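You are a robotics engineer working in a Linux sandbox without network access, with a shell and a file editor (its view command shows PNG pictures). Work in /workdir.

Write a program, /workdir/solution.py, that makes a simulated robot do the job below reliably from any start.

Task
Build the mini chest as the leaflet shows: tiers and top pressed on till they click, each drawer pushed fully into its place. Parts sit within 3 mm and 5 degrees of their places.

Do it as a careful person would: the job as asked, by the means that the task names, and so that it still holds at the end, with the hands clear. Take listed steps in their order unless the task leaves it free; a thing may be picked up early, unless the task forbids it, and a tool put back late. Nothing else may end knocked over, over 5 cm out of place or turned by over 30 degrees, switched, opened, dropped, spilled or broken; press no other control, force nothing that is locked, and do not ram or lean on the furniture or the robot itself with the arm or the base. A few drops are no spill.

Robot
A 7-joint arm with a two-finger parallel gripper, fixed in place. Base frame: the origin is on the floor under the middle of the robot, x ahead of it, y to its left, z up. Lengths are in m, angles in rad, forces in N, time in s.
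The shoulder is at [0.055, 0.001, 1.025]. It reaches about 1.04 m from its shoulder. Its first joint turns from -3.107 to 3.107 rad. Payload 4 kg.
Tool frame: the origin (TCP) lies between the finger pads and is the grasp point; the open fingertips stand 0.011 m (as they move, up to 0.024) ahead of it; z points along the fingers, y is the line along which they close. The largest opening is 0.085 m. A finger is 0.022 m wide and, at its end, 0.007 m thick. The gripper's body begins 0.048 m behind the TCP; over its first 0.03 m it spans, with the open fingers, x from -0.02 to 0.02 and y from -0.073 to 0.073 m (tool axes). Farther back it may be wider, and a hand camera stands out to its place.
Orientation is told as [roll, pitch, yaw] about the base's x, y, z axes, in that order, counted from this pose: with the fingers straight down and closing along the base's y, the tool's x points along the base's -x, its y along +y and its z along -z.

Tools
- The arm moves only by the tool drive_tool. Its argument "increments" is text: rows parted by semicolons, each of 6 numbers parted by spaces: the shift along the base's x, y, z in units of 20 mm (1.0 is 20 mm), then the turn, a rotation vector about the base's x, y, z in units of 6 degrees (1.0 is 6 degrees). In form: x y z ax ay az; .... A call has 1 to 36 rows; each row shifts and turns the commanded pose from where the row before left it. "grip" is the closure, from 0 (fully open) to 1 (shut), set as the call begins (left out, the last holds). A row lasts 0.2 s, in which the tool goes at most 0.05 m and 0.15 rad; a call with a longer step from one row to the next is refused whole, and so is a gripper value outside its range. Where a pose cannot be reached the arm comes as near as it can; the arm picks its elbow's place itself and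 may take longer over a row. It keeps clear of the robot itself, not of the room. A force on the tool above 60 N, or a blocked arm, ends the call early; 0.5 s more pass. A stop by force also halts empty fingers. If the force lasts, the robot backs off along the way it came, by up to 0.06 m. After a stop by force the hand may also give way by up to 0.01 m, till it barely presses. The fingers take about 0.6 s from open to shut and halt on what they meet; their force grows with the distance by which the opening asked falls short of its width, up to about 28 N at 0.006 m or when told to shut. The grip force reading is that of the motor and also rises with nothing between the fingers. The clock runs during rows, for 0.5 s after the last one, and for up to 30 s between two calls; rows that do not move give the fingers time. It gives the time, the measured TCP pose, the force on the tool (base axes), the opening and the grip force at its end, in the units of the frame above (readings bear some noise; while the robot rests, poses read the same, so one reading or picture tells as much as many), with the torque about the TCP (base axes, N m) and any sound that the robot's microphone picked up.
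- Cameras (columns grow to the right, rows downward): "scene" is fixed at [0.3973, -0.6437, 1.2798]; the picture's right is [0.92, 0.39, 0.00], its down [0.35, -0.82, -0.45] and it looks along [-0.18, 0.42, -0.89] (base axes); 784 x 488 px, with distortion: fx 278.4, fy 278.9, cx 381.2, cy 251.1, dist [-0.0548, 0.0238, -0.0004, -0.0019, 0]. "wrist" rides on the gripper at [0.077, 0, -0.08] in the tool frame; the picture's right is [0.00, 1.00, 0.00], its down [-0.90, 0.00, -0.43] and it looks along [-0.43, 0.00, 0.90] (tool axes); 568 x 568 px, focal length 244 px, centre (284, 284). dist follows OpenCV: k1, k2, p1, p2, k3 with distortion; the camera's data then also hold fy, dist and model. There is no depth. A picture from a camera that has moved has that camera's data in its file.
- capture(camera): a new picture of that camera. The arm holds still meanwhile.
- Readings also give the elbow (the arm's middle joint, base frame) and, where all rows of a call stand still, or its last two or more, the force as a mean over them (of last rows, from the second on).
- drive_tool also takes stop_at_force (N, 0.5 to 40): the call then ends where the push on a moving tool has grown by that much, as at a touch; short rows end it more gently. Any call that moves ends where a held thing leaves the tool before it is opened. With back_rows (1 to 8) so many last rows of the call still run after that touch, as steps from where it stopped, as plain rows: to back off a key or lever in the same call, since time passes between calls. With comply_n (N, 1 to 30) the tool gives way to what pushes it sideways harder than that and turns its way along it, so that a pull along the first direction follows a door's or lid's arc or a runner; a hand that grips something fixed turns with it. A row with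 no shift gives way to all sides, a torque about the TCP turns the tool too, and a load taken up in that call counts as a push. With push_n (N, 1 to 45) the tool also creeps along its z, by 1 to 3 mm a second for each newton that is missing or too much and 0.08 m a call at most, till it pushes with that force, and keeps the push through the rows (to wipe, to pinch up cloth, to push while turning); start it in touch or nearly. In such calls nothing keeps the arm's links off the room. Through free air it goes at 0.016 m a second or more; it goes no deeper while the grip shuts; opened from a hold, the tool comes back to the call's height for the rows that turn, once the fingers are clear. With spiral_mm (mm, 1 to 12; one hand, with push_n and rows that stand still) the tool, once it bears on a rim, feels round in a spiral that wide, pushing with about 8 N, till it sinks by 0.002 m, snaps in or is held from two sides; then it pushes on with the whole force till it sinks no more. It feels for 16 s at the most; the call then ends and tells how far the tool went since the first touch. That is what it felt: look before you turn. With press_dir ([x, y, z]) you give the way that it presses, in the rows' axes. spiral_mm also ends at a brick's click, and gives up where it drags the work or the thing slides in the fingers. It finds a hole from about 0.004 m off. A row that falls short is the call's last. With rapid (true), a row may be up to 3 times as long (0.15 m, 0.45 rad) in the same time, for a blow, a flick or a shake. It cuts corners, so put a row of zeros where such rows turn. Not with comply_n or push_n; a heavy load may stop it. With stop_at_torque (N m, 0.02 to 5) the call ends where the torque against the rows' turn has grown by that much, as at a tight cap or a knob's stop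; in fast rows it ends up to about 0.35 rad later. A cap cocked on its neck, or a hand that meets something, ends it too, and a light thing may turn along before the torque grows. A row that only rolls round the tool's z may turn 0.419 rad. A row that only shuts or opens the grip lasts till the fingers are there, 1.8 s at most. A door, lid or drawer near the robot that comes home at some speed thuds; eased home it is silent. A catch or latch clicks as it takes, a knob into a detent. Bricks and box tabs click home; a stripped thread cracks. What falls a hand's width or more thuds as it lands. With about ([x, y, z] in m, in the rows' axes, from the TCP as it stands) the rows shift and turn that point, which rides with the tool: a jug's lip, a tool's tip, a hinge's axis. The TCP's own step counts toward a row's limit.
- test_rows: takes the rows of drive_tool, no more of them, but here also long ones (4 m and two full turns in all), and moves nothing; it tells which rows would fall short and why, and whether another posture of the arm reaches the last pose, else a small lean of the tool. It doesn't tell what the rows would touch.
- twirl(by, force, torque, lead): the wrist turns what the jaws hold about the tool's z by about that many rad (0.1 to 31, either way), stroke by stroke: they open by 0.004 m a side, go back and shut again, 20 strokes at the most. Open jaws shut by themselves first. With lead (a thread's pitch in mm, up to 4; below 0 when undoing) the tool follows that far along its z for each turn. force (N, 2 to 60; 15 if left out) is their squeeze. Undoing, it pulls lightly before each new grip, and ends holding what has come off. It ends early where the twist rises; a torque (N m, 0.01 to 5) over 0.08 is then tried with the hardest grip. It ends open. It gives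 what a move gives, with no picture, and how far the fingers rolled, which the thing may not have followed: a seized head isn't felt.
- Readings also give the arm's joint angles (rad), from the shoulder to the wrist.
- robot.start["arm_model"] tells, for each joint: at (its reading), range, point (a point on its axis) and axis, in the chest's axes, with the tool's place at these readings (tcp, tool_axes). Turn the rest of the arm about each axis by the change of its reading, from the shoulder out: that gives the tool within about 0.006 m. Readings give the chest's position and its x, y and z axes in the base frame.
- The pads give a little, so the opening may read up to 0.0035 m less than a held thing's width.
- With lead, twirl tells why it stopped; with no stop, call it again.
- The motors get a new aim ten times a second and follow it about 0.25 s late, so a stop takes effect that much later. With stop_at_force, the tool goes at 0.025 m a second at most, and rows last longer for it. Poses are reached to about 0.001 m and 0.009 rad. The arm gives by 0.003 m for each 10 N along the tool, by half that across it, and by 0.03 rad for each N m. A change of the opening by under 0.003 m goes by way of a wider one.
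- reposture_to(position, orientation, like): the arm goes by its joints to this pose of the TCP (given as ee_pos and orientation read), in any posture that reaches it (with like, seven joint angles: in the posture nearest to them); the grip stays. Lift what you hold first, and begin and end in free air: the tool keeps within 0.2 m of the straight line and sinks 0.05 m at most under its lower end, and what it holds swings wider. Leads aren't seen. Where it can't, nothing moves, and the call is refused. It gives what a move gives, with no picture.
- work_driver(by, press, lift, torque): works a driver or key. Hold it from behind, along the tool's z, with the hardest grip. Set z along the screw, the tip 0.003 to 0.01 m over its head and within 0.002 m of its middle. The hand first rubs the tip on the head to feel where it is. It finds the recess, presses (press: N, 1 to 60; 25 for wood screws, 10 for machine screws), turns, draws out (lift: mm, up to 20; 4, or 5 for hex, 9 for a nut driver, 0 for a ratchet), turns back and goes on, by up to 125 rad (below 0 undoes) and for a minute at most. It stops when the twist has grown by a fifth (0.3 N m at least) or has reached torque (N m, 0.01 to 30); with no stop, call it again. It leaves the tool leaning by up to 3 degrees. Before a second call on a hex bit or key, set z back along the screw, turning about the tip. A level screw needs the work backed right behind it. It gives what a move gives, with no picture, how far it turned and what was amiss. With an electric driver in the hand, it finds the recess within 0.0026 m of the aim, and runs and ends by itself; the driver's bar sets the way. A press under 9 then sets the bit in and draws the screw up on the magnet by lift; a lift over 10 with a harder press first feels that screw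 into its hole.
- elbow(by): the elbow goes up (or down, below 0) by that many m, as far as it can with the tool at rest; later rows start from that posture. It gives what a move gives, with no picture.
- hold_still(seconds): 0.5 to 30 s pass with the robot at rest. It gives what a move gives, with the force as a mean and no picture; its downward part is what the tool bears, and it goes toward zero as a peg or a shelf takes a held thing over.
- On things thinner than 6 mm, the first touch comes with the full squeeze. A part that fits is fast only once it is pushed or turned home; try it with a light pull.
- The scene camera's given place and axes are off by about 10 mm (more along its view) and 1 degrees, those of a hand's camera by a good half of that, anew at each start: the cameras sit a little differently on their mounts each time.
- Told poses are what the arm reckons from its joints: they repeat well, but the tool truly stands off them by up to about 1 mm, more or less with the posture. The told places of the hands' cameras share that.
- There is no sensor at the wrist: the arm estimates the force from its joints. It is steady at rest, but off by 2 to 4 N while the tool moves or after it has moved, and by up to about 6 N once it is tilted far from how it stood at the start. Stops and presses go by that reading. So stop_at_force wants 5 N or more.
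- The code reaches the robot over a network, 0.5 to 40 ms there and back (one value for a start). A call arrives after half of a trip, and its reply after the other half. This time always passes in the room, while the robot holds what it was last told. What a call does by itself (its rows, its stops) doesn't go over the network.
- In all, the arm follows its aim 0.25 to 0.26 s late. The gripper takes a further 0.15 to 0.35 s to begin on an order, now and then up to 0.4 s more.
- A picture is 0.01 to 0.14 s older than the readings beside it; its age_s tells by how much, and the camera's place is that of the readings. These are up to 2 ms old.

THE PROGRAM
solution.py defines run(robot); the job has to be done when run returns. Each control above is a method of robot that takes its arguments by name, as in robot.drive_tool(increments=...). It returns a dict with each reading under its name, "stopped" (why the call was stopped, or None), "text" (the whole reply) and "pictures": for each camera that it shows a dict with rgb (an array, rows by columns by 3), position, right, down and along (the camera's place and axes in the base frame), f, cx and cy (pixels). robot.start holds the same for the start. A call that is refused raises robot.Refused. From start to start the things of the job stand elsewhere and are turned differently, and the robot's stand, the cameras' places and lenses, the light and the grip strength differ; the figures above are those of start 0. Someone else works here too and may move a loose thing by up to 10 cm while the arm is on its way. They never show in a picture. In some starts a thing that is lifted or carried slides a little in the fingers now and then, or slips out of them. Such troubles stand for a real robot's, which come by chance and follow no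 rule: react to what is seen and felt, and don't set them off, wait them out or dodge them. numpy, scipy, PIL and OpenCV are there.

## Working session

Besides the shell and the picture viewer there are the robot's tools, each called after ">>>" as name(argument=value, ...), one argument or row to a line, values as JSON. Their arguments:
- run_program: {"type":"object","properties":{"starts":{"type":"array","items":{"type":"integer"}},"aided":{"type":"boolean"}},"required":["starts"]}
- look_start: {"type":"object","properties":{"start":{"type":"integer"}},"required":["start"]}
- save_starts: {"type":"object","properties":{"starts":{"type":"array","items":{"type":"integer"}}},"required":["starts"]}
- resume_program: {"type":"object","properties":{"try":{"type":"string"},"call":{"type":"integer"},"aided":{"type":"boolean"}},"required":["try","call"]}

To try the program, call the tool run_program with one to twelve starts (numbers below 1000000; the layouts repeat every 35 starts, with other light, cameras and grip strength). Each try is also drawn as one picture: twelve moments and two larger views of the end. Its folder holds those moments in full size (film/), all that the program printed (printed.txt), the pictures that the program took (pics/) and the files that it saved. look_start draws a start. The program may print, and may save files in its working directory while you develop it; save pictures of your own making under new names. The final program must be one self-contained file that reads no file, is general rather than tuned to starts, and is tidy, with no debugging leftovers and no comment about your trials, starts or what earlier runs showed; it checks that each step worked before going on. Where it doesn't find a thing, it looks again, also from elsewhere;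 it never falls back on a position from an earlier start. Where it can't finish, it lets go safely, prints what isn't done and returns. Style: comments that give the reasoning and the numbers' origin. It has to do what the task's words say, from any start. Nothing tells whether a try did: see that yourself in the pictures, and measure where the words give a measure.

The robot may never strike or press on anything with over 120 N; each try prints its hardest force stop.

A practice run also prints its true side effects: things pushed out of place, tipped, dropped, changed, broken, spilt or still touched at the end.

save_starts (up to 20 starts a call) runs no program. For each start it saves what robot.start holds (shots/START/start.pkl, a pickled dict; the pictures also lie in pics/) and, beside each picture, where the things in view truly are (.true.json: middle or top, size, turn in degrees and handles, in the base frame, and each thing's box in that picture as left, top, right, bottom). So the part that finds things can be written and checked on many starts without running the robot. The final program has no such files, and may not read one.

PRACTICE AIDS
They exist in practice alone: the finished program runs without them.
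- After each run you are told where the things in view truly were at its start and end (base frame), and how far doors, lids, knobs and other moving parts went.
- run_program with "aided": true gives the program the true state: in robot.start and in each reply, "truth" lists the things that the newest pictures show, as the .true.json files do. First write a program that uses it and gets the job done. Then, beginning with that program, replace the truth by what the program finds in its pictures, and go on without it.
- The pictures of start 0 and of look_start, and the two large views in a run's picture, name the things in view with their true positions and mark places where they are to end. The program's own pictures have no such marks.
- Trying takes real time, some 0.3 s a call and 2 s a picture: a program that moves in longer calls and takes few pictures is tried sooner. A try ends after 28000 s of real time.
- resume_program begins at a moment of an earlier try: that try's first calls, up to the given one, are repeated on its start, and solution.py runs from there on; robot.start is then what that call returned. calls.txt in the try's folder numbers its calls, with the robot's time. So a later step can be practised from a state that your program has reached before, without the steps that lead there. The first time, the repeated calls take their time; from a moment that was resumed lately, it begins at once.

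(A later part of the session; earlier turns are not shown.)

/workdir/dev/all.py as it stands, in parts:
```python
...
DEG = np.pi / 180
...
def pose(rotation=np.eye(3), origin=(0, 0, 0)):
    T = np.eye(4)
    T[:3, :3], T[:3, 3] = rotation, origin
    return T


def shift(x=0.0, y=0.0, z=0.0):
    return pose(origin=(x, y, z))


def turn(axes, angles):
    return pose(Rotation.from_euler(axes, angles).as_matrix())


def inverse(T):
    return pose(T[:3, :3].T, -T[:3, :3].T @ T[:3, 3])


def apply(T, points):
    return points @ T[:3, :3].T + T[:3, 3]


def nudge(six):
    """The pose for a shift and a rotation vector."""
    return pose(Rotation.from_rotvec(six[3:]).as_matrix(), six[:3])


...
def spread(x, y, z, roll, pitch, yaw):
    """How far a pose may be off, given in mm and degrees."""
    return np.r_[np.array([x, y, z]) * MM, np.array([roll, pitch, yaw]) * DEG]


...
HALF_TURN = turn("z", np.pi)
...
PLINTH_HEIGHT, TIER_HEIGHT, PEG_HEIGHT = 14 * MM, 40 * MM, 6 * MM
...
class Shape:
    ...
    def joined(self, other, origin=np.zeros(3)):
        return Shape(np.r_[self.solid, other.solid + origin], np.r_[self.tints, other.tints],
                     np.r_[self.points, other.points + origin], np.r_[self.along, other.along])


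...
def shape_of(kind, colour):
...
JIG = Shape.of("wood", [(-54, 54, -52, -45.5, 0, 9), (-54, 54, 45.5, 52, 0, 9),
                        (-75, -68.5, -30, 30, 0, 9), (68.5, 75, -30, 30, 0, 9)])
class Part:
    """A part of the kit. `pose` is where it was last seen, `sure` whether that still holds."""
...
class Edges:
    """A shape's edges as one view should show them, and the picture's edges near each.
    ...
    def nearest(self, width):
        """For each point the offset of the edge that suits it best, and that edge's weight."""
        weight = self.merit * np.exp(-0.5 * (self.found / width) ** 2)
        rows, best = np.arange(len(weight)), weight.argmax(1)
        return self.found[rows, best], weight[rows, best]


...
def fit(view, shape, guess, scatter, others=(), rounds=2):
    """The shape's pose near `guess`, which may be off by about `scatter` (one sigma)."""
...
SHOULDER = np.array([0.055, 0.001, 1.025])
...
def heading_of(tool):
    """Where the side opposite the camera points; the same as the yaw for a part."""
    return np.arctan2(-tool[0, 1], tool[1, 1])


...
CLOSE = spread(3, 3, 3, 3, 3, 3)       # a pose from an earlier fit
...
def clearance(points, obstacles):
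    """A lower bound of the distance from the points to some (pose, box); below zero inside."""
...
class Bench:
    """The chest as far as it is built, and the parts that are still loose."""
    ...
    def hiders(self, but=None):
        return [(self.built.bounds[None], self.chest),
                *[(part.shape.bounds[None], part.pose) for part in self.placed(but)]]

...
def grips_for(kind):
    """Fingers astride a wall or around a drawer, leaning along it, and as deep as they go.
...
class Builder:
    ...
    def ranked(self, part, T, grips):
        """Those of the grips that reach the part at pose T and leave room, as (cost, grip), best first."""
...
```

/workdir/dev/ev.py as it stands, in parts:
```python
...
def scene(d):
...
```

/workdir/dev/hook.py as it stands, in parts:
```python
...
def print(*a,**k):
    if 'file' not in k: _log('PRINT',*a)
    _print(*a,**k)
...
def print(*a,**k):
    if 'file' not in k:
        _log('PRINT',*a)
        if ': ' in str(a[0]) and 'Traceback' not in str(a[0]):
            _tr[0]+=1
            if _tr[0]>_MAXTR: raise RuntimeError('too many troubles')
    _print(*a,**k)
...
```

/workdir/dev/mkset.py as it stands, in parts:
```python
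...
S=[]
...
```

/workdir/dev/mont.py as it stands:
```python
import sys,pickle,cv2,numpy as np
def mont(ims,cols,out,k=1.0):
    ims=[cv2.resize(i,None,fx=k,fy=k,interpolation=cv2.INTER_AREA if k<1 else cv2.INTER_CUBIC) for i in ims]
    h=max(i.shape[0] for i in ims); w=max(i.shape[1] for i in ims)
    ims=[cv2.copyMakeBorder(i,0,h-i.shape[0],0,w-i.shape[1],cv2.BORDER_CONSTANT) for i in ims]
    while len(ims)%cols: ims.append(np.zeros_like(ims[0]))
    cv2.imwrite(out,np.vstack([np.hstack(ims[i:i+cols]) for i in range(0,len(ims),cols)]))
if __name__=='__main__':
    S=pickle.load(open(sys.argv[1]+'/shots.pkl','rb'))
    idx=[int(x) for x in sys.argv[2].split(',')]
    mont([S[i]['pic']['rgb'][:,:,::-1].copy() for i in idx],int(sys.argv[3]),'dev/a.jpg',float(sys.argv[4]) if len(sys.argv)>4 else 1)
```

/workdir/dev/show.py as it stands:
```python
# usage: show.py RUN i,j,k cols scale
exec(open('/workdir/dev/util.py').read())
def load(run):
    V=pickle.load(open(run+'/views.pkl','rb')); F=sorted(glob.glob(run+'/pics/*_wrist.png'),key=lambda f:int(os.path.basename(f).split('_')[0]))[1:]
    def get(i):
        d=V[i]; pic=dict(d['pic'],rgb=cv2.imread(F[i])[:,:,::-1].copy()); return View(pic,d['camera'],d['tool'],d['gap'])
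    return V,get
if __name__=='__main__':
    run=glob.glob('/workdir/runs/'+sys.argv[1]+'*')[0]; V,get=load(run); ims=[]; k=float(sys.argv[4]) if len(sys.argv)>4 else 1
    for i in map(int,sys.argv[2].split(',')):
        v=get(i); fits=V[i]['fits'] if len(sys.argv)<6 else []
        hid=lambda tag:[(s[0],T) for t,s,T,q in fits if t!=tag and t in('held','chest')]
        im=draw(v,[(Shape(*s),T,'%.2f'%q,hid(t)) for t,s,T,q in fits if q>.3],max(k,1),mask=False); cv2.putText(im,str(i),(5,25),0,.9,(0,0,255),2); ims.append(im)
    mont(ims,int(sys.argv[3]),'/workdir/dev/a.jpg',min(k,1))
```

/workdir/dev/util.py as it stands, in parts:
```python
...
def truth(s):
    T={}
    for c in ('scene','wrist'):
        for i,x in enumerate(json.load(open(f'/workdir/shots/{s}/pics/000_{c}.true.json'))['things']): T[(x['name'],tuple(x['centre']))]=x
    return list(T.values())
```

```bash
cd /workdir; sed -n 120,160p runs/029_start28/log.txt | cut -c1-200; grep "meas teal" runs/029_start28/log.txt | head; echo; sed -n 195,245p runs/029_start29/log.txt | cut -c1-200
```

```text
  79.8 STEP teal tier cpu 19 wall 118
  79.8 PRINT teal tier: no grip reaches the teal tier
  79.8   test True 0.7s
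  87.2   move 29 {'opening': 0.085, 'rest': 2} at [-271.3    4.3  219.9] err [ 1.  -1.2 -0.1] F [0.4 0.7 0.5] gap 0.0851 q [-0.1  0.1  1.6 -0.4]   4.9s
  87.2 view 11
  87.2     meas white top q 0.93 vis 1.00 fill 0.99 (-172.0 -28.1 0.4 | 0.1 0.1 -171.4) 
  87.2     meas yellow drawer q 0.86 vis 0.80 fill 0.99 (-172.5 -153.8 0.0 | 0.1 -0.0 -80.1) 
  87.2     meas orange drawer q 0.85 vis 1.00 fill 0.97 (-350.1 -66.9 -0.0 | -0.0 0.0 75.7) 
  87.2     meas white drawer q 0.87 vis 0.47 fill 0.98 (-61.1 -168.3 0.0 | -0.0 -0.0 -25.2) 
  87.2     meas teal tier q 0.89 vis 0.99 fill 1.00 (-290.9 126.0 -1.8 | -0.9 -4.9 -75.0) search
  87.2     meas teal tier q 0.61 vis 0.69 fill 0.95 (-306.3 183.9 -6.0 | -0.9 -5.0 -75.0) search
  87.2     meas teal tier q 0.26 vis 1.00 fill 0.64 (-275.6 67.7 4.0 | -1.5 -4.7 -75.0) search
  87.2   test True 1.3s
  87.2 TAKE teal tier (-290.9 126.0 -1.8 | -0.9 -4.9 -75.0) grip w 4 lean -50.0 final False
  92.4   move 12 {'opening': 0.085, 'rest': 2} at [-237.1   94.   109.3] err [ 0.1 -1.2 -0.4] F [-0.1 -0.1  0.2] gap 0.0851 q [ 0.1  0.3 -0.1 -0.4]   2.5s
  92.4 view 12
  92.4     meas teal tier q 0.92 vis 0.83 fill 1.00 (-291.0 126.5 -2.2 | -0.9 -4.8 -75.2) 
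  94.0   move 1 {'opening': 0.017, 'rest': 3} at [-228.4   63.8   85.8] err [ 0.4 -0.9 -0.1] F [0.8 0.3 0.1] gap 0.0168 q [ 0.2  0.3 -0.2 -0.4]   1.2s
  96.5   move 1 {'stop_at_force': 9} at [-237.8   95.    54.6] err [-0.4 -0.4  0.4] F [ 0.5  0.1 -0.1] gap 0.0168 q [ 0.2  0.3 -0.2 -0.4]   2.1s
  98.3   move 1 {'opening': 0, 'rest': 3} at [-237.8   94.9   54.5] err [-0.2 -0.3  0.1] F [ 0.4  0.2 -0.3] gap 0.0039 q [ 0.2  0.3 -0.2 -0.4]   2.5s
  98.3 PUT teal tier ['(90.0 -126.0 0.0 | 0.0 0.0 0.0)', '(120.0 -148.0 0.0 | 0.0 0.0 -90.0)', '(90.0 -126.0 0.0 | 0.0 0.0 180.0)', '(300.0 28.0 0.0 | 0.0 0.0 -90.0)']
  98.3   test True 1.1s
 104.8   move 22 {'rest': 2} at [138.2 -83.1  98.5] err [-0.1 -0.1  0.2] F [-0.1 -0.6 -0.5] gap 0.0039 q [ 0.1  2.4 -1.7 -0.7]   7.8s
 107.4   move 1 {'stop_at_force': 6} at [138.4 -83.1  53.5] err [ 0.  -0.1  0.7] F [0.4 0.4 3.3] gap 0.0039 q [ 0.1  2.4 -1.6 -0.7]   4.3s
 109.1   move 1 {'opening': 0.017, 'rest': 3} at [138.1 -83.1  52.5] err [-0.2  0.  -0.6] F [-0.4  0.6  0.1] gap 0.0168 q [ 0.1  2.4 -1.6 -0.7]   1.8s
 110.2   move 1 {} at [172.7 -83.2  81.1] err [ 0.1 -0.1 -0.3] F [ 0.3  0.3 -1.7] gap 0.0168 q [ 0.2  2.4 -1.7 -0.7]   0.9s
 110.2   test False 0.8s
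 110.2   test False 0.9s
 110.2   test False 1.9s
 110.2   test False 1.0s
 110.2   test False 0.9s
 110.2   test False 0.9s
 110.2   test True 0.2s
 110.2   test True 0.2s
 110.2 TAKE teal tier (90.0 -126.0 0.0 | 0.0 0.0 0.0) grip w 5 lean 0.0 final True
 116.2   move 23 {'opening': 0.085, 'rest': 2} at [  89.3 -123.4   92.4] err [-0.7  0.6 -0.5] F [ 0.6  0.1 -0.5] gap 0.0851 q [ 0.5  2.7 -0.9  0.5]   4.0s
 116.2 view 13
 116.2     meas teal tier q 0.81 vis 0.94 fill 1.00 (90.3 -125.0 0.6 | 0.1 0.0 0.2) 
 116.2     meas white drawer q 0.80 vis 0.59 fill 0.97 (-63.1 -166.3 0.5 | -0.1 0.0 -24.9) 
 116.2     meas orange drawer q 0.84 vis 0.56 fill 1.00 (268.6 -182.9 0.4 | -0.1 -0.0 -79.7) 
 117.9   move 1 {'opening': 0.018, 'rest': 3} at [  89.8 -122.6   83.7] err [-0.5  0.4  0.2] F [0.6 0.4 0.2] gap 0.0179 q [ 0.5  2.7 -0.9  0.6]   1.1s
  46.3     meas teal tier q 0.26 vis 0.65 fill 0.81 (-275.6 124.1 0.0 | 0.0 0.0 116.6) search
  50.5     meas teal tier q 0.88 vis 1.00 fill 1.00 (-291.1 127.1 -2.2 | -1.0 -4.7 -75.0) search
  50.5     meas teal tier q 0.19 vis 1.00 fill 0.63 (-274.1 69.5 0.0 | -0.2 0.0 -73.0) search
  50.5     meas teal tier q 0.41 vis 1.00 fill 0.82 (-306.6 184.6 -6.9 | -1.0 -5.2 -75.1) search
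  87.2     meas teal tier q 0.89 vis 0.99 fill 1.00 (-290.9 126.0 -1.8 | -0.9 -4.9 -75.0) search
  87.2     meas teal tier q 0.61 vis 0.69 fill 0.95 (-306.3 183.9 -6.0 | -0.9 -5.0 -75.0) search
  87.2     meas teal tier q 0.26 vis 1.00 fill 0.64 (-275.6 67.7 4.0 | -1.5 -4.7 -75.0) search
  92.4     meas teal tier q 0.92 vis 0.83 fill 1.00 (-291.0 126.5 -2.2 | -0.9 -4.8 -75.2) 
 116.2     meas teal tier q 0.81 vis 0.94 fill 1.00 (90.3 -125.0 0.6 | 0.1 0.0 0.2) 

 192.6   move 1 {} at [ -0.7   2.5 208.4] err [-0.6  0.1 -0.7] F [-0.6  1.1  0.2] gap 0.0179 q [-0.3  0.3  1.4  2.9]   0.8s
 192.6 STEP look at the chest cpu 21 wall 238
 192.6   test True 0.2s
 195.2   move 8 {'opening': 0.085, 'rest': 2} at [  0.1 -99.9 197.3] err [-0.2 -0.2 -0.3] F [0.4 0.1 0.9] gap 0.0851 q [-0.7  0.7  0.6  2.4]   1.6s
 195.2 view 18
 195.2     chest q 0.65 vis 0.96 (-0.5 0.2 0.7 | -0.1 -0.1 0.3)
 195.2 STEP left drawer of row 1 cpu 21 wall 241
 195.2   test True 1.0s
 195.2 TAKE yellow drawer (-347.5 -190.4 0.3 | -0.0 0.0 -124.1) grip w 54 lean 10.0 final True
 202.5   move 23 {'opening': 0.085, 'rest': 2} at [-370.9 -174.    83.3] err [ 0.1  0.5 -0.7] F [ 0.4 -0.4  0.3] gap 0.0851 q [-0.2  0.2  1.4  0.1]   3.4s
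 202.5 view 19
 202.5     meas yellow drawer q 0.77 vis 1.00 fill 0.97 (-347.0 -190.3 0.7 | -0.0 -0.0 -124.0) 
 202.5     meas orange drawer q 0.76 vis 1.00 fill 0.97 (-329.7 -79.0 0.9 | 0.1 -0.1 90.1) 
 204.0   move 1 {'opening': 0.067, 'rest': 3} at [-376.6 -169.9   73.3] err [ 0.4  0.2 -0.5] F [ 1.1  1.3 -0.5] gap 0.0672 q [-0.2  0.2  1.4  0.1]   1.1s
 206.5   move 1 {'stop_at_force': 9} at [-370.4 -174.8   29. ] err [ 0.2 -0.4 -0.4] F [-1.3  0.4 -0.1] gap 0.0672 q [-0.1  0.2  1.3  0.1]   1.8s
 208.2   move 1 {'opening': 0, 'rest': 3} at [-370.5 -175.    29.3] err [-0.1 -0.3  0.1] F [-0.4  0.7  0.3] gap 0.0541 q [-0.1  0.2  1.3  0.1]   1.9s
 208.2 PUT yellow drawer ['(-330.0 -170.0 0.0 | 0.0 0.0 180.0)', '(-180.0 -82.0 0.0 | 0.0 0.0 -120.0)', '(-210.0 -82.0 0.0 | 0.0 0.0 150.0)', '(-210.0 -60.0 0.0 | 0.0 0.0 0.0)']
 208.2   test True 0.3s
 211.8   move 12 {'rest': 2} at [-330.2 -141.6   73.9] err [-0.2 -0.   0.2] F [ 1.8 -0.2  0.9] gap 0.0541 q [-0.  -0.1  1.3 -0.6]   3.4s
 214.3   move 1 {'stop_at_force': 6} at [-330.8 -141.3   29.2] err [-0.8  0.3  1. ] F [-1.1  0.5  4.8] gap 0.0541 q [-0.  -0.1  1.2 -0.6]   2.7s
 216.0   move 1 {'opening': 0.067, 'rest': 3} at [-330.3 -141.3   28.1] err [ 0.1  0.2 -0.6] F [-0.5  0.4  1.5] gap 0.0669 q [-0.  -0.1  1.2 -0.6]   2.5s
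 217.1   move 1 {} at [-330.1 -133.9   72.1] err [ 0.1 -0.4 -0.3] F [2.1 0.3 0.5] gap 0.0669 q [-0.  -0.1  1.3 -0.6]   1.1s
 217.1   test True 0.2s
 217.1   test True 0.1s
 217.1 TAKE yellow drawer (-330.0 -170.0 0.0 | 0.0 0.0 180.0) grip w 54 lean 22.5 final True
 219.3   move 6 {'opening': 0.085, 'rest': 2} at [-330.  -132.1   83.9] err [-0.   0.4 -0.4] F [-1.3  0.2  0.3] gap 0.0848 q [-0.1 -0.1  1.7 -0.6]   1.5s
 219.3 view 20
 219.3     meas yellow drawer q 0.83 vis 0.91 fill 0.85 (-331.0 -169.2 1.0 | 0.4 0.0 -0.2) 
 219.3     meas orange drawer q 0.75 vis 1.00 fill 0.97 (-330.3 -79.6 0.8 | 0.0 -0.2 90.0) 
 219.3 PRINT left drawer of row 1: the yellow drawer lies otherwise than it seemed
 219.3   test True 1.0s
 219.3 TAKE yellow drawer (-331.0 -169.2 1.0 | 0.4 0.0 -0.2) grip w 3 lean 0.0 final False
 228.1   move 31 {'opening': 0.085, 'rest': 2} at [-356.9 -169.7   86.3] err [-0.4 -0.4 -0.1] F [-0.2 -0.2 -0.8] gap 0.0848 q [-0.6  0.6  1.1  2.1]   4.2s
 228.1 view 21
 228.1     meas yellow drawer q 0.80 vis 1.00 fill 0.96 (-331.1 -168.5 0.6 | -0.1 0.1 -180.0) 
 228.1     meas white drawer q 0.80 vis 0.86 fill 1.00 (-228.4 -185.5 0.2 | -0.1 0.0 -96.1) 
 228.1     meas orange drawer q 0.89 vis 0.79 fill 1.00 (-330.6 -78.2 0.1 | 0.0 0.0 89.8) 
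 228.1 PRINT left drawer of row 1: the yellow drawer lies otherwise than it seemed
 228.1   test True 0.4s
 228.1   test True 0.2s
 228.1 TAKE yellow drawer (-331.1 -168.5 0.6 | -0.1 0.1 -180.0) grip w 54 lean 22.5 final True
 235.6   move 31 {'opening': 0.085, 'rest': 2} at [-330.8 -132.2   86.9] err [ 0.3 -1.2  1.9] F [ 0.3 -1.   0.7] gap 0.0848 q [-0.1 -0.2  1.7 -0.6]   4.5s
 235.6 view 22
 235.6     meas yellow drawer q 0.74 vis 0.91 fill 0.87 (-330.8 -169.5 0.8 | -0.1 0.0 179.8) 
 235.6     meas orange drawer q 0.74 vis 1.00 fill 0.96 (-330.1 -79.4 1.1 | 0.0 -0.2 90.0) 
 237.2   move 1 {'opening': 0.067, 'rest': 3} at [-324.5 -125.1   72.1] err [ 0.5 -0.8  0.3] F [-0.1  0.5  1. ] gap 0.0669 q [-0.1 -0.2  1.7 -0.6]   1.5s
 239.7   move 1 {'stop_at_force': 9} at [-330.5 -132.2   30.9] err [ 0.1 -0.2  0.7] F [-0.1  2.1  1.5] gap 0.0669 q [-0.1 -0.2  1.6 -0.5]   2.0s
 241.6   move 1 {'opening': 0, 'rest': 3} at [-330.5 -131.9   30.4] err [ 0.1  0.3 -0.1] F [-0.6  1.6  1. ] gap 0.0541 q [-0.1 -0.2  1.6 -0.5]   2.6s
 241.6   test True 1.2s
 250.3   move 29 {'opening': None, 'rest': 2} at [ -29.4 -140.1   68.8] err [ 0.9 -0.1  0.3] F [ 0.4 -0.4 -1.5] gap 0.0541 q [-0.   1.2  0.1  1.8]   11.3s
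 251.8   move 1 {'stop_at_force': 9} at [ -29.8 -140.1   47.8] err [ 0.4 -0.1 -0.7] F [-0.5 -0.4 -0.4] gap 0.0541 q [ 0.2  1.2 -0.1  1.8]   1.9s
```

```bash
cd /workdir; export OMP_NUM_THREADS=1; grep "chest q" runs/029_start34/log.txt | head -3; python3 dev/show.py 029_start34 10,12,16,19 2 1.4; grep -h "chest q" runs/029_start*/log.txt | awk '{print $4,$6}' | sort -n | head -50 | tr '\n' ';'
```

```text
  79.9     chest q 0.49 vis 0.32 (-0.4 1.0 -0.6 | 0.0 0.0 -0.1)
 107.5     chest q 0.36 vis 0.32 (-0.4 1.7 -0.7 | -0.0 0.0 -0.4)
 113.9     chest q 0.30 vis 0.31 (-0.5 1.7 -0.7 | -0.1 0.0 -0.5)
0.00 0.00;0.00 0.00;0.00 0.00;0.00 0.00;0.24 0.09;0.24 0.30;0.30 0.31;0.32 0.55;0.33 0.33;0.36 0.32;0.36 0.49;0.38 0.64;0.39 0.32;0.41 0.49;0.42 0.49;0.42 0.49;0.44 0.50;0.45 0.55;0.47 0.72;0.48 0.32;0.48 0.72;0.49 0.32;0.49 0.32;0.49 0.72;0.49 0.95;0.50 0.06;0.50 0.33;0.50 0.33;0.50 0.95;0.50 0.95;0.51 0.11;0.51 0.32;0.51 0.72;0.51 0.95;0.52 0.32;0.52 0.96;0.53 0.32;0.53 0.72;0.54 0.11;0.54 0.38;0.54 0.72;0.54 0.72;0.54 0.96;0.55 0.20;0.55 0.49;0.55 0.94;0.55 0.95;0.55 0.96;0.56 0.22;0.56 0.94;
```

View /workdir/dev/a.jpg

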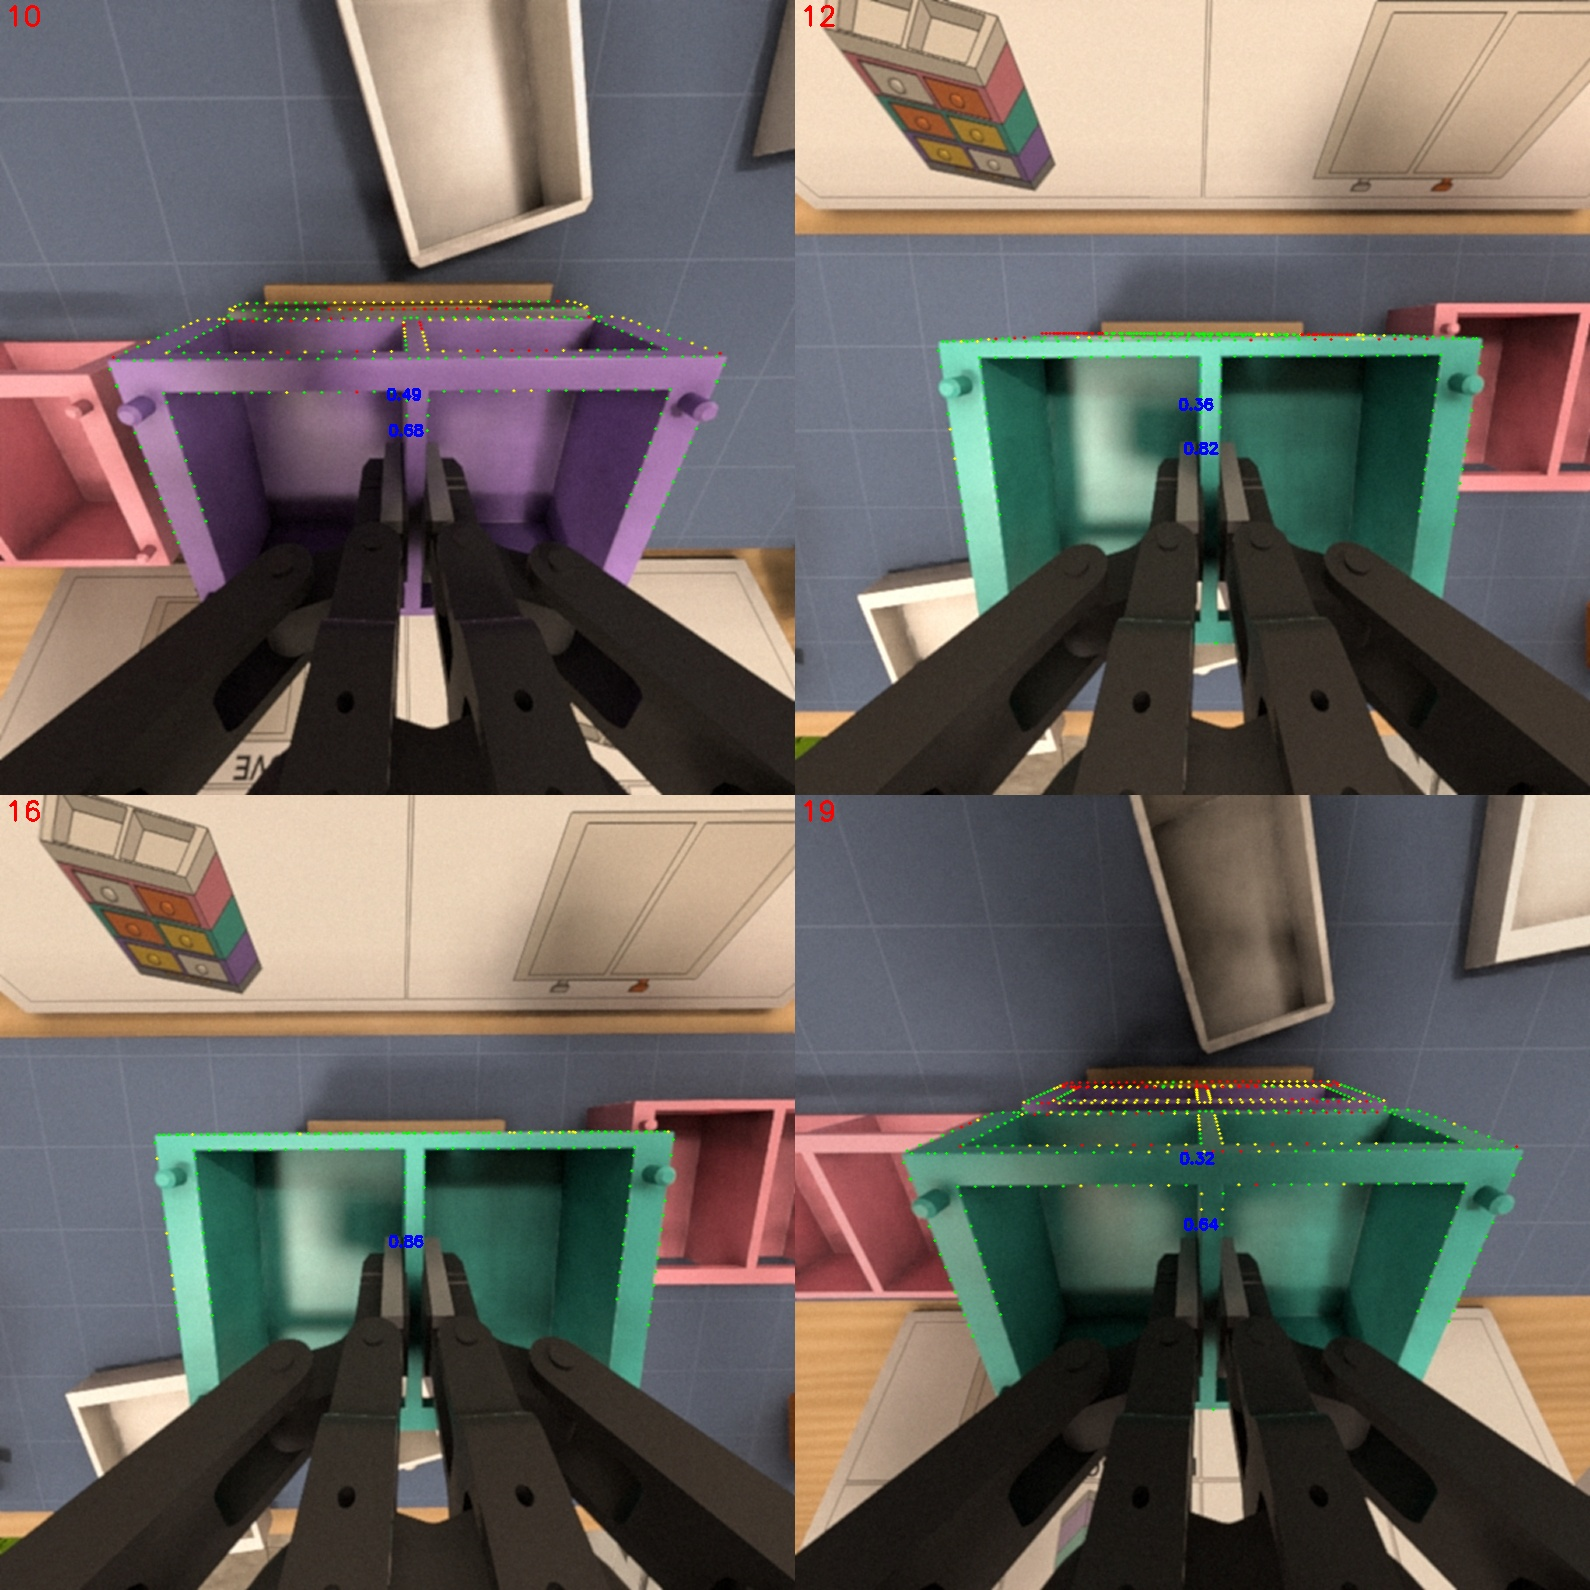

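```bash
cd /workdir; export OMP_NUM_THREADS=1; python3 dev/show.py 029_start29 20,22,23,21 2 1.4
```

```text
(no output)
```

View /workdir/dev/a.jpg

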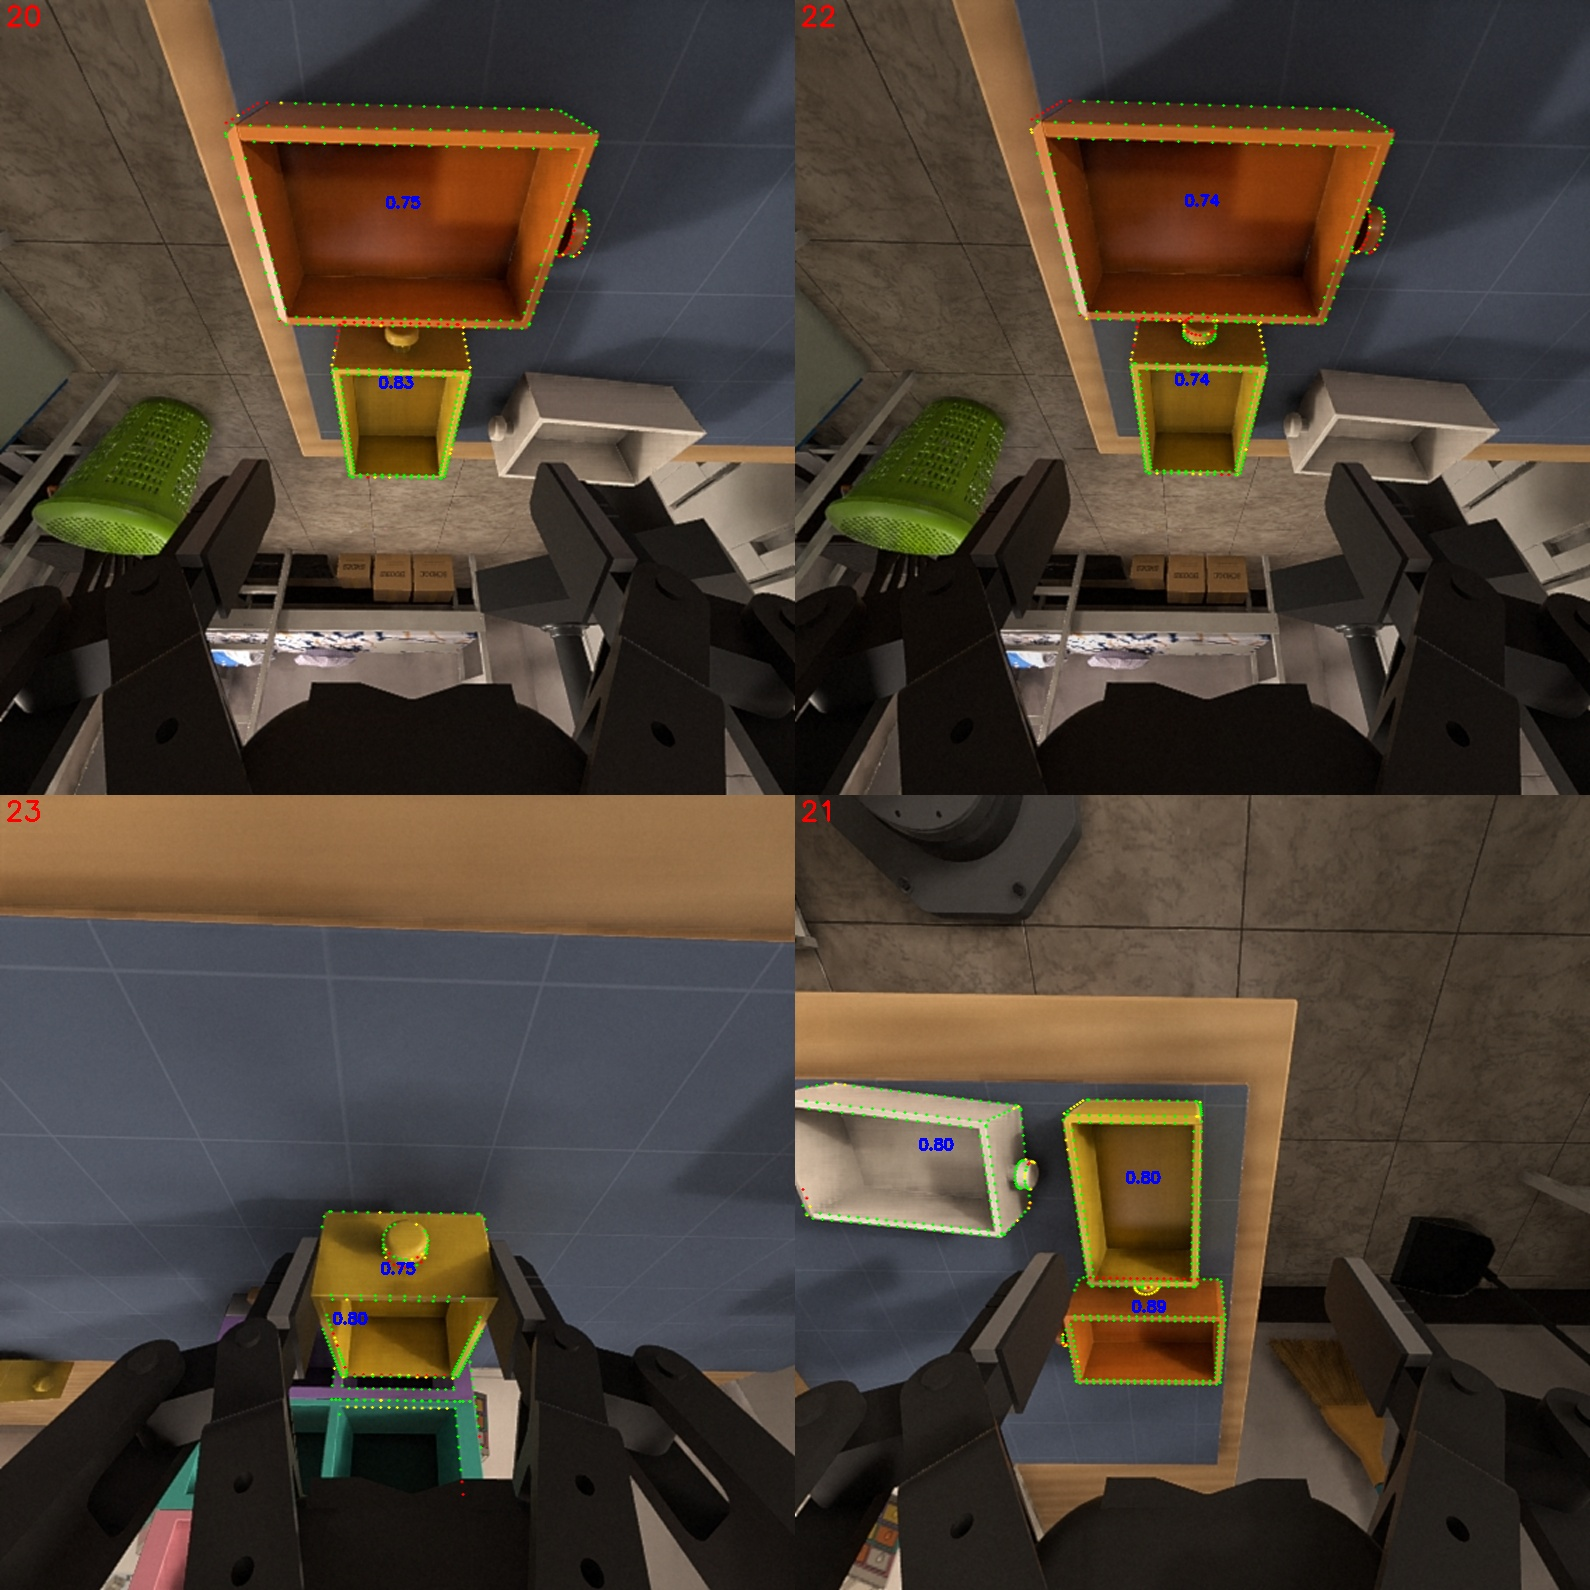

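```bash
cd /workdir; cat dev/mkset.py; cat dev/ev.py; ls -la dev/*.pkl; ls runs | tail -40 | tr '\n' ' '; du -sh runs
```

```text
# builds dev/set.pkl: views with the true poses of the loose parts
exec(open('/workdir/dev/show.py').read().split("if __name__")[0])
import re
NAMES={'trinket top':('top','white')}
for c in ('yellow','white','orange'): NAMES[f'little {c} drawer']=('drawer',c)
for c in ('purple','teal','pink'): NAMES[f'{c} drawer tier']=('tier',c)
S=[]
for run in sys.argv[1:]:
    s=int(run.split('start')[1]); run='/workdir/runs/'+os.path.basename(run)
    if not os.path.exists(f'/workdir/shots/{s}'): print('no truth',s); continue
    V=pickle.load(open(run+'/views.pkl','rb')); log=open(run+'/log.txt').read()
    F=sorted(glob.glob(run+'/pics/*_wrist.png'),key=lambda f:int(os.path.basename(f).split('_')[0]))[1:]
    m=re.search(r'CAL \((\S+) (\S+) (\S+) \| \S+ \S+ (\S+)\)',log)
    if not m: continue
    jig=shift(*[float(x)/1e3 for x in m.groups()[:3]])@turn('z',float(m.group(4))*DEG)
    stage={};k=0;first=None
    for line in log.split('\n'):
        if 'STEP teal' in line: k=1
        if 'STEP pink' in line: k=2
        if 'STEP top' in line: k=3
        if 'STEP look at' in line: k=4
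        if ' CAL ' in line: first=len(stage)
        mm=re.search(r' view (\d+)',line)
        if mm: stage[int(mm.group(1))]=k
    mount=inverse(V[first]['tool'])@V[first]['camera'] if first<len(V) else None
    if mount is None: continue
    parts=[]
    for x in truth(s):
        if x['name'] not in NAMES: continue
        kind,c=NAMES[x['name']]; R=turn('z',x['yaw']*DEG); sh=shape_of(kind,c)
        if any(p[0]==kind and p[1]==c and np.linalg.norm(p[2][:2,3]-x['centre'][:2])<.02 for p in parts): continue
        T=shift(*x['centre'])@R@shift(*-sh.bounds.mean(0)); 
        if not x['tilt']: T[2,3]=x['foot_top_z'][0]
        near=[(i,q,P) for i,d in enumerate(V) for t,_,P,q in d['fits'] if t==f'{c} {kind}' and q>.42 and np.linalg.norm((P-T)[:2,3])<.008]
        last=max([i for i,_,_ in near],default=-1)
        if x['tilt'] and near: P=max(near,key=lambda e:e[1])[2]; T=P if P[:3,0]@T[:3,0]>0 else P@HALF_TURN
        parts.append((kind,c,T,last,x['tilt']))
    for i,d in enumerate(V):
        if any(t=='held' for t,*_ in d['fits']) or d['gap']<.08: continue
        P=[(k,c,T,tilt) for k,c,T,last,tilt in parts if last>=i]
        if P: S.append(dict(run=os.path.basename(run),i=i,file=F[i],pic=d['pic'],tool=d['tool'],gap=d['gap'],camera=d['tool']@mount,jig=jig,stage=stage[i],parts=P,complete=len(P)==10-stage[i]))
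pickle.dump(S,open('/workdir/dev/set.pkl','wb')); print(len(S),'views')
# evaluates the measuring of loose parts on dev/set.pkl
exec(open('/workdir/dev/util.py').read())
import multiprocessing as mp
cv2.setNumThreads(1)
S=pickle.load(open('/workdir/dev/set.pkl','rb'))
def scene(d):
    v=View(dict(d['pic'],rgb=cv2.imread(d['file'])[:,:,::-1].copy()),d['camera'],d['tool'],d['gap'])
    b=Bench(d['jig'])
    for k,c in (('tier','purple'),('tier','teal'),('tier','pink'),('top','white'))[:d['stage']]:
        b.built=b.built.joined(shape_of(k,c),np.array([0,0,b.height])); b.height+=TIER_HEIGHT
    b.loose=[]
    for k,c,T,tilt in d['parts']:
        p=Part(k,c); p.pose=T; p.sure=True; p.tilt=tilt; b.loose.append(p)
    return v,b
def one(n):
    d=S[n]; v,b=scene(d); out=[]; rng=np.random.default_rng(n)
    for j,p in enumerate(b.loose):
        T=p.pose; ray=T[:3,3]-v.camera[:3,3]; dist=np.linalg.norm(ray)
        if -ray[2]<.6*dist or Edges(v,p.shape,T,b.hiders(p),3).visible<.45: continue
        p.pose=T@nudge(rng.normal(size=6)*spread(2,2,1,.5,.5,2)); p.sharpness=0; p.seen_in=None
        if hasattr(p,'votes'): p.votes=0
        last=[]; f=b._note
        def note(view,part,found): last.append(found); f(view,part,found)
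        b._note=note; b._confirm(v,p); b._note=f
        e=offset(T,p.pose); flip=np.linalg.norm(e[3:])>2
        if flip: e=offset(T,p.pose@HALF_TURN)
        out.append(dict(n=n,j=j,run=d['run'],i=d['i'],name=str(p),tilt=p.tilt,dist=dist,sure=p.sure,q=last[0].quality if last else 0,vis=last[0].visible if last else 0,flip=flip and p.kind!='top',e=e,pose=p.pose))
        p.pose=T; p.sure=True
    return out
if __name__=='__main__':
    t=time.time()
    with mp.Pool(2) as P: R=sum(P.map(one,range(len(S)),8),[])
    pickle.dump(R,open('/workdir/dev/ev.pkl','wb'))
    bad=lambda r:r['sure'] and (np.linalg.norm(r['e'][:2])>.005 or abs(r['e'][2])>.005)
    print('n',len(R),'lost',sum(not r['sure'] for r in R),'flip',sum(r['flip'] for r in R),'off',sum(map(bad,R)),'q pct',np.round(np.percentile([r['q'] for r in R],[2,5,10,25,50]),2),'%.0fs'%(time.time()-t))
    if len(sys.argv)>1:
      for r in R:
        if not r['sure'] or r['flip'] or bad(r): print(r['n'],r['j'],r['run'],r['i'],r['name'],'tilt',r['tilt'],'d %.2f q %.2f vis %.2f'%(r['dist'],r['q'],r['vis']),'LOST'*(not r['sure']),'FLIP'*int(r['flip']),np.round(r['e'][:3]*1e3) if bad(r) else '')
-rw-r--r-- 1 agent agent  471327 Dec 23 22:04 dev/ev.pkl
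-rw-r--r-- 1 agent agent  231637 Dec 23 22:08 dev/fp.pkl
-rw-r--r-- 1 agent agent    4899 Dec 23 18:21 dev/geo.pkl
-rw-r--r-- 1 agent agent     278 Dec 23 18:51 dev/m1.pkl
-rw-r--r-- 1 agent agent 9462253 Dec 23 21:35 dev/pix.pkl
-rw-r--r-- 1 agent agent  508860 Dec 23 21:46 dev/set.pkl
024_start12 024_start13 024_start14 024_start15 024_start16 024_start2 024_start5 024_start7 024_start8 024_start9 025_start8 026_start11 026_start13 026_start16 026_start17 026_start18 026_start19 026_start20 026_start21 026_start24 026_start25 026_start26 026_start9 027_start0 027_start11 027_start17 027_start19 027_start22 027_start9 028_start22 029_start23 029_start27 029_start28 029_start29 029_start30 029_start31 029_start32 029_start33 029_start34 029_start9 1.7G	runs
```

```bash
cd /workdir; export OMP_NUM_THREADS=1; cp dev/set.pkl dev/set_old.pkl; python3 dev/mkset.py runs/029_* runs/027_* runs/026_*
cat > dev/t33.py <<'EOF'
exec(open('/workdir/dev/ev.py').read().split("def one")[0])
def one(n):
    d=S[n]; v,b=scene(d); out=[]; rng=np.random.default_rng(n)
    for j,p in enumerate(b.loose):
        if p.kind=='top': continue
        T=p.pose; ray=T[:3,3]-v.camera[:3,3]; dist=np.linalg.norm(ray); o=b.hiders(p); sh=p.shape
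        if -ray[2]<.6*dist or Edges(v,sh,T,o,3).visible<.45: continue
        sup=lambda T:(Edges(v,sh,T,o,3).nearest(1.0)[1]-0.35).sum()/len(sh.points)
        for flip in (0,1):
            G=T@nudge(rng.normal(size=6)*spread(2,2,1,.5,.5,2))@(HALF_TURN if flip else np.eye(4))
            f=fit(v,sh,G,CLOSE,o)
            if f.quality<.5 or np.linalg.norm((f.pose-T)[:3,3])>.008: continue
            t=fit(v,sh,f.pose@HALF_TURN,spread(2,2,1,.5,.5,1),o,rounds=1)
            s=[sup(f.pose),sup(f.pose@HALF_TURN),sup(t.pose),sup(t.pose@HALF_TURN)]
            out.append(dict(n=n,j=j,run=d['run'],i=d['i'],kind=p.kind,name=str(p),dist=dist,flip=flip,s=s,q=f.quality,vis=f.visible))
    return out
with mp.Pool(2) as P: R=sum(P.map(one,range(len(S)),8),[])
pickle.dump(R,open('/workdir/dev/t33.pkl','wb'))
EOF
time python3 dev/t33.py
cat > dev/t34.py <<'EOF'
import pickle,numpy as np
R=pickle.load(open('/workdir/dev/t33.pkl','rb'))
for kind in ('tier','drawer'):
  for name,f in (('old',lambda s:s[2]-s[0]),('same',lambda s:s[1]-s[0]),('avg',lambda s:(s[1]-s[0]+s[2]-s[3])/2),('max',lambda s:max(s[1],s[2])-max(s[0],s[3]))):
    a=np.array([f(r['s']) for r in R if r['kind']==kind and not r['flip']]); b=np.array([f(r['s']) for r in R if r['kind']==kind and r['flip']])
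    print(kind,name,len(a),len(b),' '.join('th %.3f: wrongflip %d missed %d |'%(t,(a>t).sum(),(b<=t).sum()) for t in (0,.002,.005,.01)))
f=lambda s:max(s[1],s[2])-max(s[0],s[3])
for r in R:
    if not r['flip'] and f(r['s'])>.002: print(r['run'],r['i'],r['name'],'%.2f q %.2f vis %.2f'%(r['dist'],r['q'],r['vis']),np.round(r['s'],3))
EOF
python3 dev/t34.py
```

```text
940 views
tier old 418 416 th 0.000: wrongflip 0 missed 2 | th 0.002: wrongflip 0 missed 2 | th 0.005: wrongflip 0 missed 2 | th 0.010: wrongflip 0 missed 4 |
tier same 418 416 th 0.000: wrongflip 0 missed 13 | th 0.002: wrongflip 0 missed 13 | th 0.005: wrongflip 0 missed 15 | th 0.010: wrongflip 0 missed 16 |
tier avg 418 416 th 0.000: wrongflip 2 missed 4 | th 0.002: wrongflip 1 missed 5 | th 0.005: wrongflip 1 missed 8 | th 0.010: wrongflip 0 missed 11 |
tier max 418 416 th 0.000: wrongflip 0 missed 2 | th 0.002: wrongflip 0 missed 2 | th 0.005: wrongflip 0 missed 2 | th 0.010: wrongflip 0 missed 4 |
drawer old 1350 1345 th 0.000: wrongflip 7 missed 7 | th 0.002: wrongflip 2 missed 11 | th 0.005: wrongflip 2 missed 23 | th 0.010: wrongflip 1 missed 46 |
drawer same 1350 1345 th 0.000: wrongflip 2 missed 5 | th 0.002: wrongflip 1 missed 9 | th 0.005: wrongflip 1 missed 22 | th 0.010: wrongflip 0 missed 50 |
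drawer avg 1350 1345 th 0.000: wrongflip 2 missed 4 | th 0.002: wrongflip 1 missed 7 | th 0.005: wrongflip 1 missed 19 | th 0.010: wrongflip 0 missed 40 |
drawer max 1350 1345 th 0.000: wrongflip 1 missed 5 | th 0.002: wrongflip 1 missed 7 | th 0.005: wrongflip 1 missed 19 | th 0.010: wrongflip 0 missed 42 |
026_start13 6 yellow drawer 0.45 q 0.76 vis 0.70 [0.207 0.214 0.215 0.208]
real	4m10.211s
user	7m10.688s
sys	0m11.774s
```

```bash
cd /workdir; export OMP_NUM_THREADS=1; cat > dev/cov.py <<'EOF'
# grip coverage: true layouts, and parts shifted by up to 10 cm
exec(open('/workdir/dev/util.py').read())
import multiprocessing as mp
NAMES={'trinket top':('top','white')}
for c in ('yellow','white','orange'): NAMES[f'little {c} drawer']=('drawer',c)
for c in ('purple','teal','pink'): NAMES[f'{c} drawer tier']=('tier',c)
G={k:grips_for(k) for k in ('tier','top','drawer')}
def layout(s):
    X=truth(s); pl=[x for x in X if x['name']=='drawer plinth']
    if not pl: return None
    pl=pl[0]; jig=shift(*pl['centre'][:2],.729)@turn('z',pl['yaw']*DEG); P=[]; leaf=None
    for x in X:
        if 'leaflet' in x['name']: leaf=shift(*x['centre'])@turn('z',x['yaw']*DEG)
        if x['name'] not in NAMES: continue
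        kind,c=NAMES[x['name']]; sh=shape_of(kind,c); T=shift(*x['centre'])@turn('z',x['yaw']*DEG)@shift(*-sh.bounds.mean(0))
        P.append((kind,c,T))
    return jig,P,leaf
def one(s):
    L=layout(s)
    if not L: return []
    jig,P,leaf=L; rng=np.random.default_rng(s); out=[]
    for kind,c,T0 in P:
        b=Bench(jig); n={'purple':0,'teal':1,'pink':2}.get(c,3 if kind=='top' else 4)
        for k,cc in (('tier','purple'),('tier','teal'),('tier','pink'),('top','white'))[:n]:
            b.built=b.built.joined(shape_of(k,cc),np.array([0,0,b.height])); b.height+=TIER_HEIGHT
        B=Builder.__new__(Builder); B.bench=b; p=Part(kind,c)
        for i in range(N):
            T=T0
            if i:
                a=rng.uniform(0,6.283); r=rng.uniform(.04,.1); T=shift(r*np.cos(a),r*np.sin(a))@T0@turn('z',rng.uniform(-3.14,3.14)*TURN)
                pts=apply(T,p.shape.skin); loc=apply(inverse(jig),pts)
                if loc[:,1].min()<-.24 or ((np.abs(loc[:,0])<.235)&(loc[:,1]>.1)).any() or clearance(pts,[(jig,JIG.bounds)])<.003: continue
            l=inverse(jig)@T; onboard=abs(l[0,3])<.38 and l[1,3]<.1
            R=B.ranked(p,T,G[kind])
            out.append((s,kind,i,len(R),l[0,3],l[1,3],heading_of(l),np.linalg.norm(T[:2,3]-SHOULDER[:2]),onboard))
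    return out
N=int(sys.argv[1]); TURN=float(sys.argv[2])
with mp.Pool(2) as Pl: R=sum(Pl.map(one,range(35)),[])
print('layouts',len({r[0] for r in R}))
for r in R:
    if r[2]==0 and r[3]<12: print('as laid out',r[0],r[1],r[3],'grips (%.0f %.0f | %.0f) r %.2f'%(r[4]*1e3,r[5]*1e3,r[6]/DEG,r[7]))
for kind in G:
  for ob in (True,False):
    A=[r for r in R if r[1]==kind and r[2] and r[8]==ob]; F=[r for r in A if r[3]==0]
    print(kind,'on board' if ob else 'off board',len(A),'none',len(F),' '.join('(%.0f %.0f|%.0f r%.2f)'%(r[4]*1e3,r[5]*1e3,r[6]/DEG,r[7]) for r in F[:14]))
EOF
time python3 dev/cov.py 12 1
```

```text
layouts 23
as laid out 6 drawer 6 grips (342 150 | -72) r 0.84
as laid out 28 tier 4 grips (-292 128 | -75) r 0.80
as laid out 31 drawer 0 grips (357 115 | 39) r 0.85
tier on board 331 none 0 
tier off board 80 none 3 (-328 176|-72 r0.86) (-317 189|-61 r0.84) (-302 134|-65 r0.79)
top on board 78 none 0 
top off board 0 none 0 
drawer on board 755 none 0 
drawer off board 356 none 9 (320 184|-61 r0.84) (368 210|19 r0.91) (327 200|128 r0.93) (373 189|113 r0.94) (336 192|-68 r0.88) (331 161|73 r0.83) (393 174|-78 r0.93) (340 173|-60 r0.89) (326 144|69 r0.77)
real	3m51.019s
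user	6m12.538s
sys	0m0.129s
```

```bash
cd /workdir; cat > dev/moved.py <<'EOF'
import glob,re,numpy as np
for f in sorted(glob.glob('/workdir/runs/02[0-9]*/log.txt')):
    L=open(f).read().split('\n')
    for i,l in enumerate(L):
        if 'PRINT' in l and ('otherwise' in l or 'not where' in l):
            t=[k for k in range(i) if ' TAKE ' in L[k]][-1]; n=[k for k in range(i,len(L)) if ' TAKE ' in L[k]]
            if not n: continue
            g=lambda s:np.array([float(x) for x in re.findall(r'-?\d+\.\d+',s[s.index('('):s.index(')')])])
            a,b=g(L[t]),g(L[n[0]])
            if L[t].split()[2:4]==L[n[0]].split()[2:4] and 15<np.linalg.norm((a-b)[:2])<130: print(f[14:26],L[t].split()[2:4],a[[0,1,5]],'->',b[[0,1,2,5]],'%.0f'%np.linalg.norm((a-b)[:2]))
EOF
python3 dev/moved.py
```

```text
024_start10/ ['teal', 'tier'] [-335.3   30.4   -0. ] -> [-308.    30.2    0.4    0. ] 27
024_start15/ ['purple', 'tier'] [ 197.7 -155.9   94.8] -> [ 170.2 -134.2    0.5   92.7] 35
024_start7/l ['orange', 'drawer'] [  44.  -141.2   89.4] -> [ 139.1 -158.6    1.2   89.2] 97
024_start8/l ['white', 'top'] [-159.5   13.4  -90. ] -> [-138.3   -7.1    0.6  -90.2] 29
026_start18/ ['pink', 'tier'] [186.2  13.9  20.2] -> [203.4 -58.7  -0.   21.7] 75
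026_start24/ ['white', 'drawer'] [-109.4 -118.5    4.3] -> [-8.620e+01 -1.638e+02 -1.000e-01  4.400e+00] 51
026_start25/ ['pink', 'tier'] [172.9  14.9   0. ] -> [157.2 -78.3  -0.3  -2.4] 95
026_start9/l ['pink', 'tier'] [172.6  14.7   0. ] -> [166.7 -68.2  -0.2   0.3] 83
029_start23/ ['orange', 'drawer'] [-329.3  -80.3   90. ] -> [-320.3    2.5    1.    89.9] 83
029_start30/ ['purple', 'tier'] [203.1 -91.1 105. ] -> [273.1 -68.6   0.6 109.2] 74
```

```bash
cd /workdir; export OMP_NUM_THREADS=1; python3 dev/show.py 029_start34 0,1,2,3,4,5,6,7 4 0.7 raw
```

```text
(no output)
```

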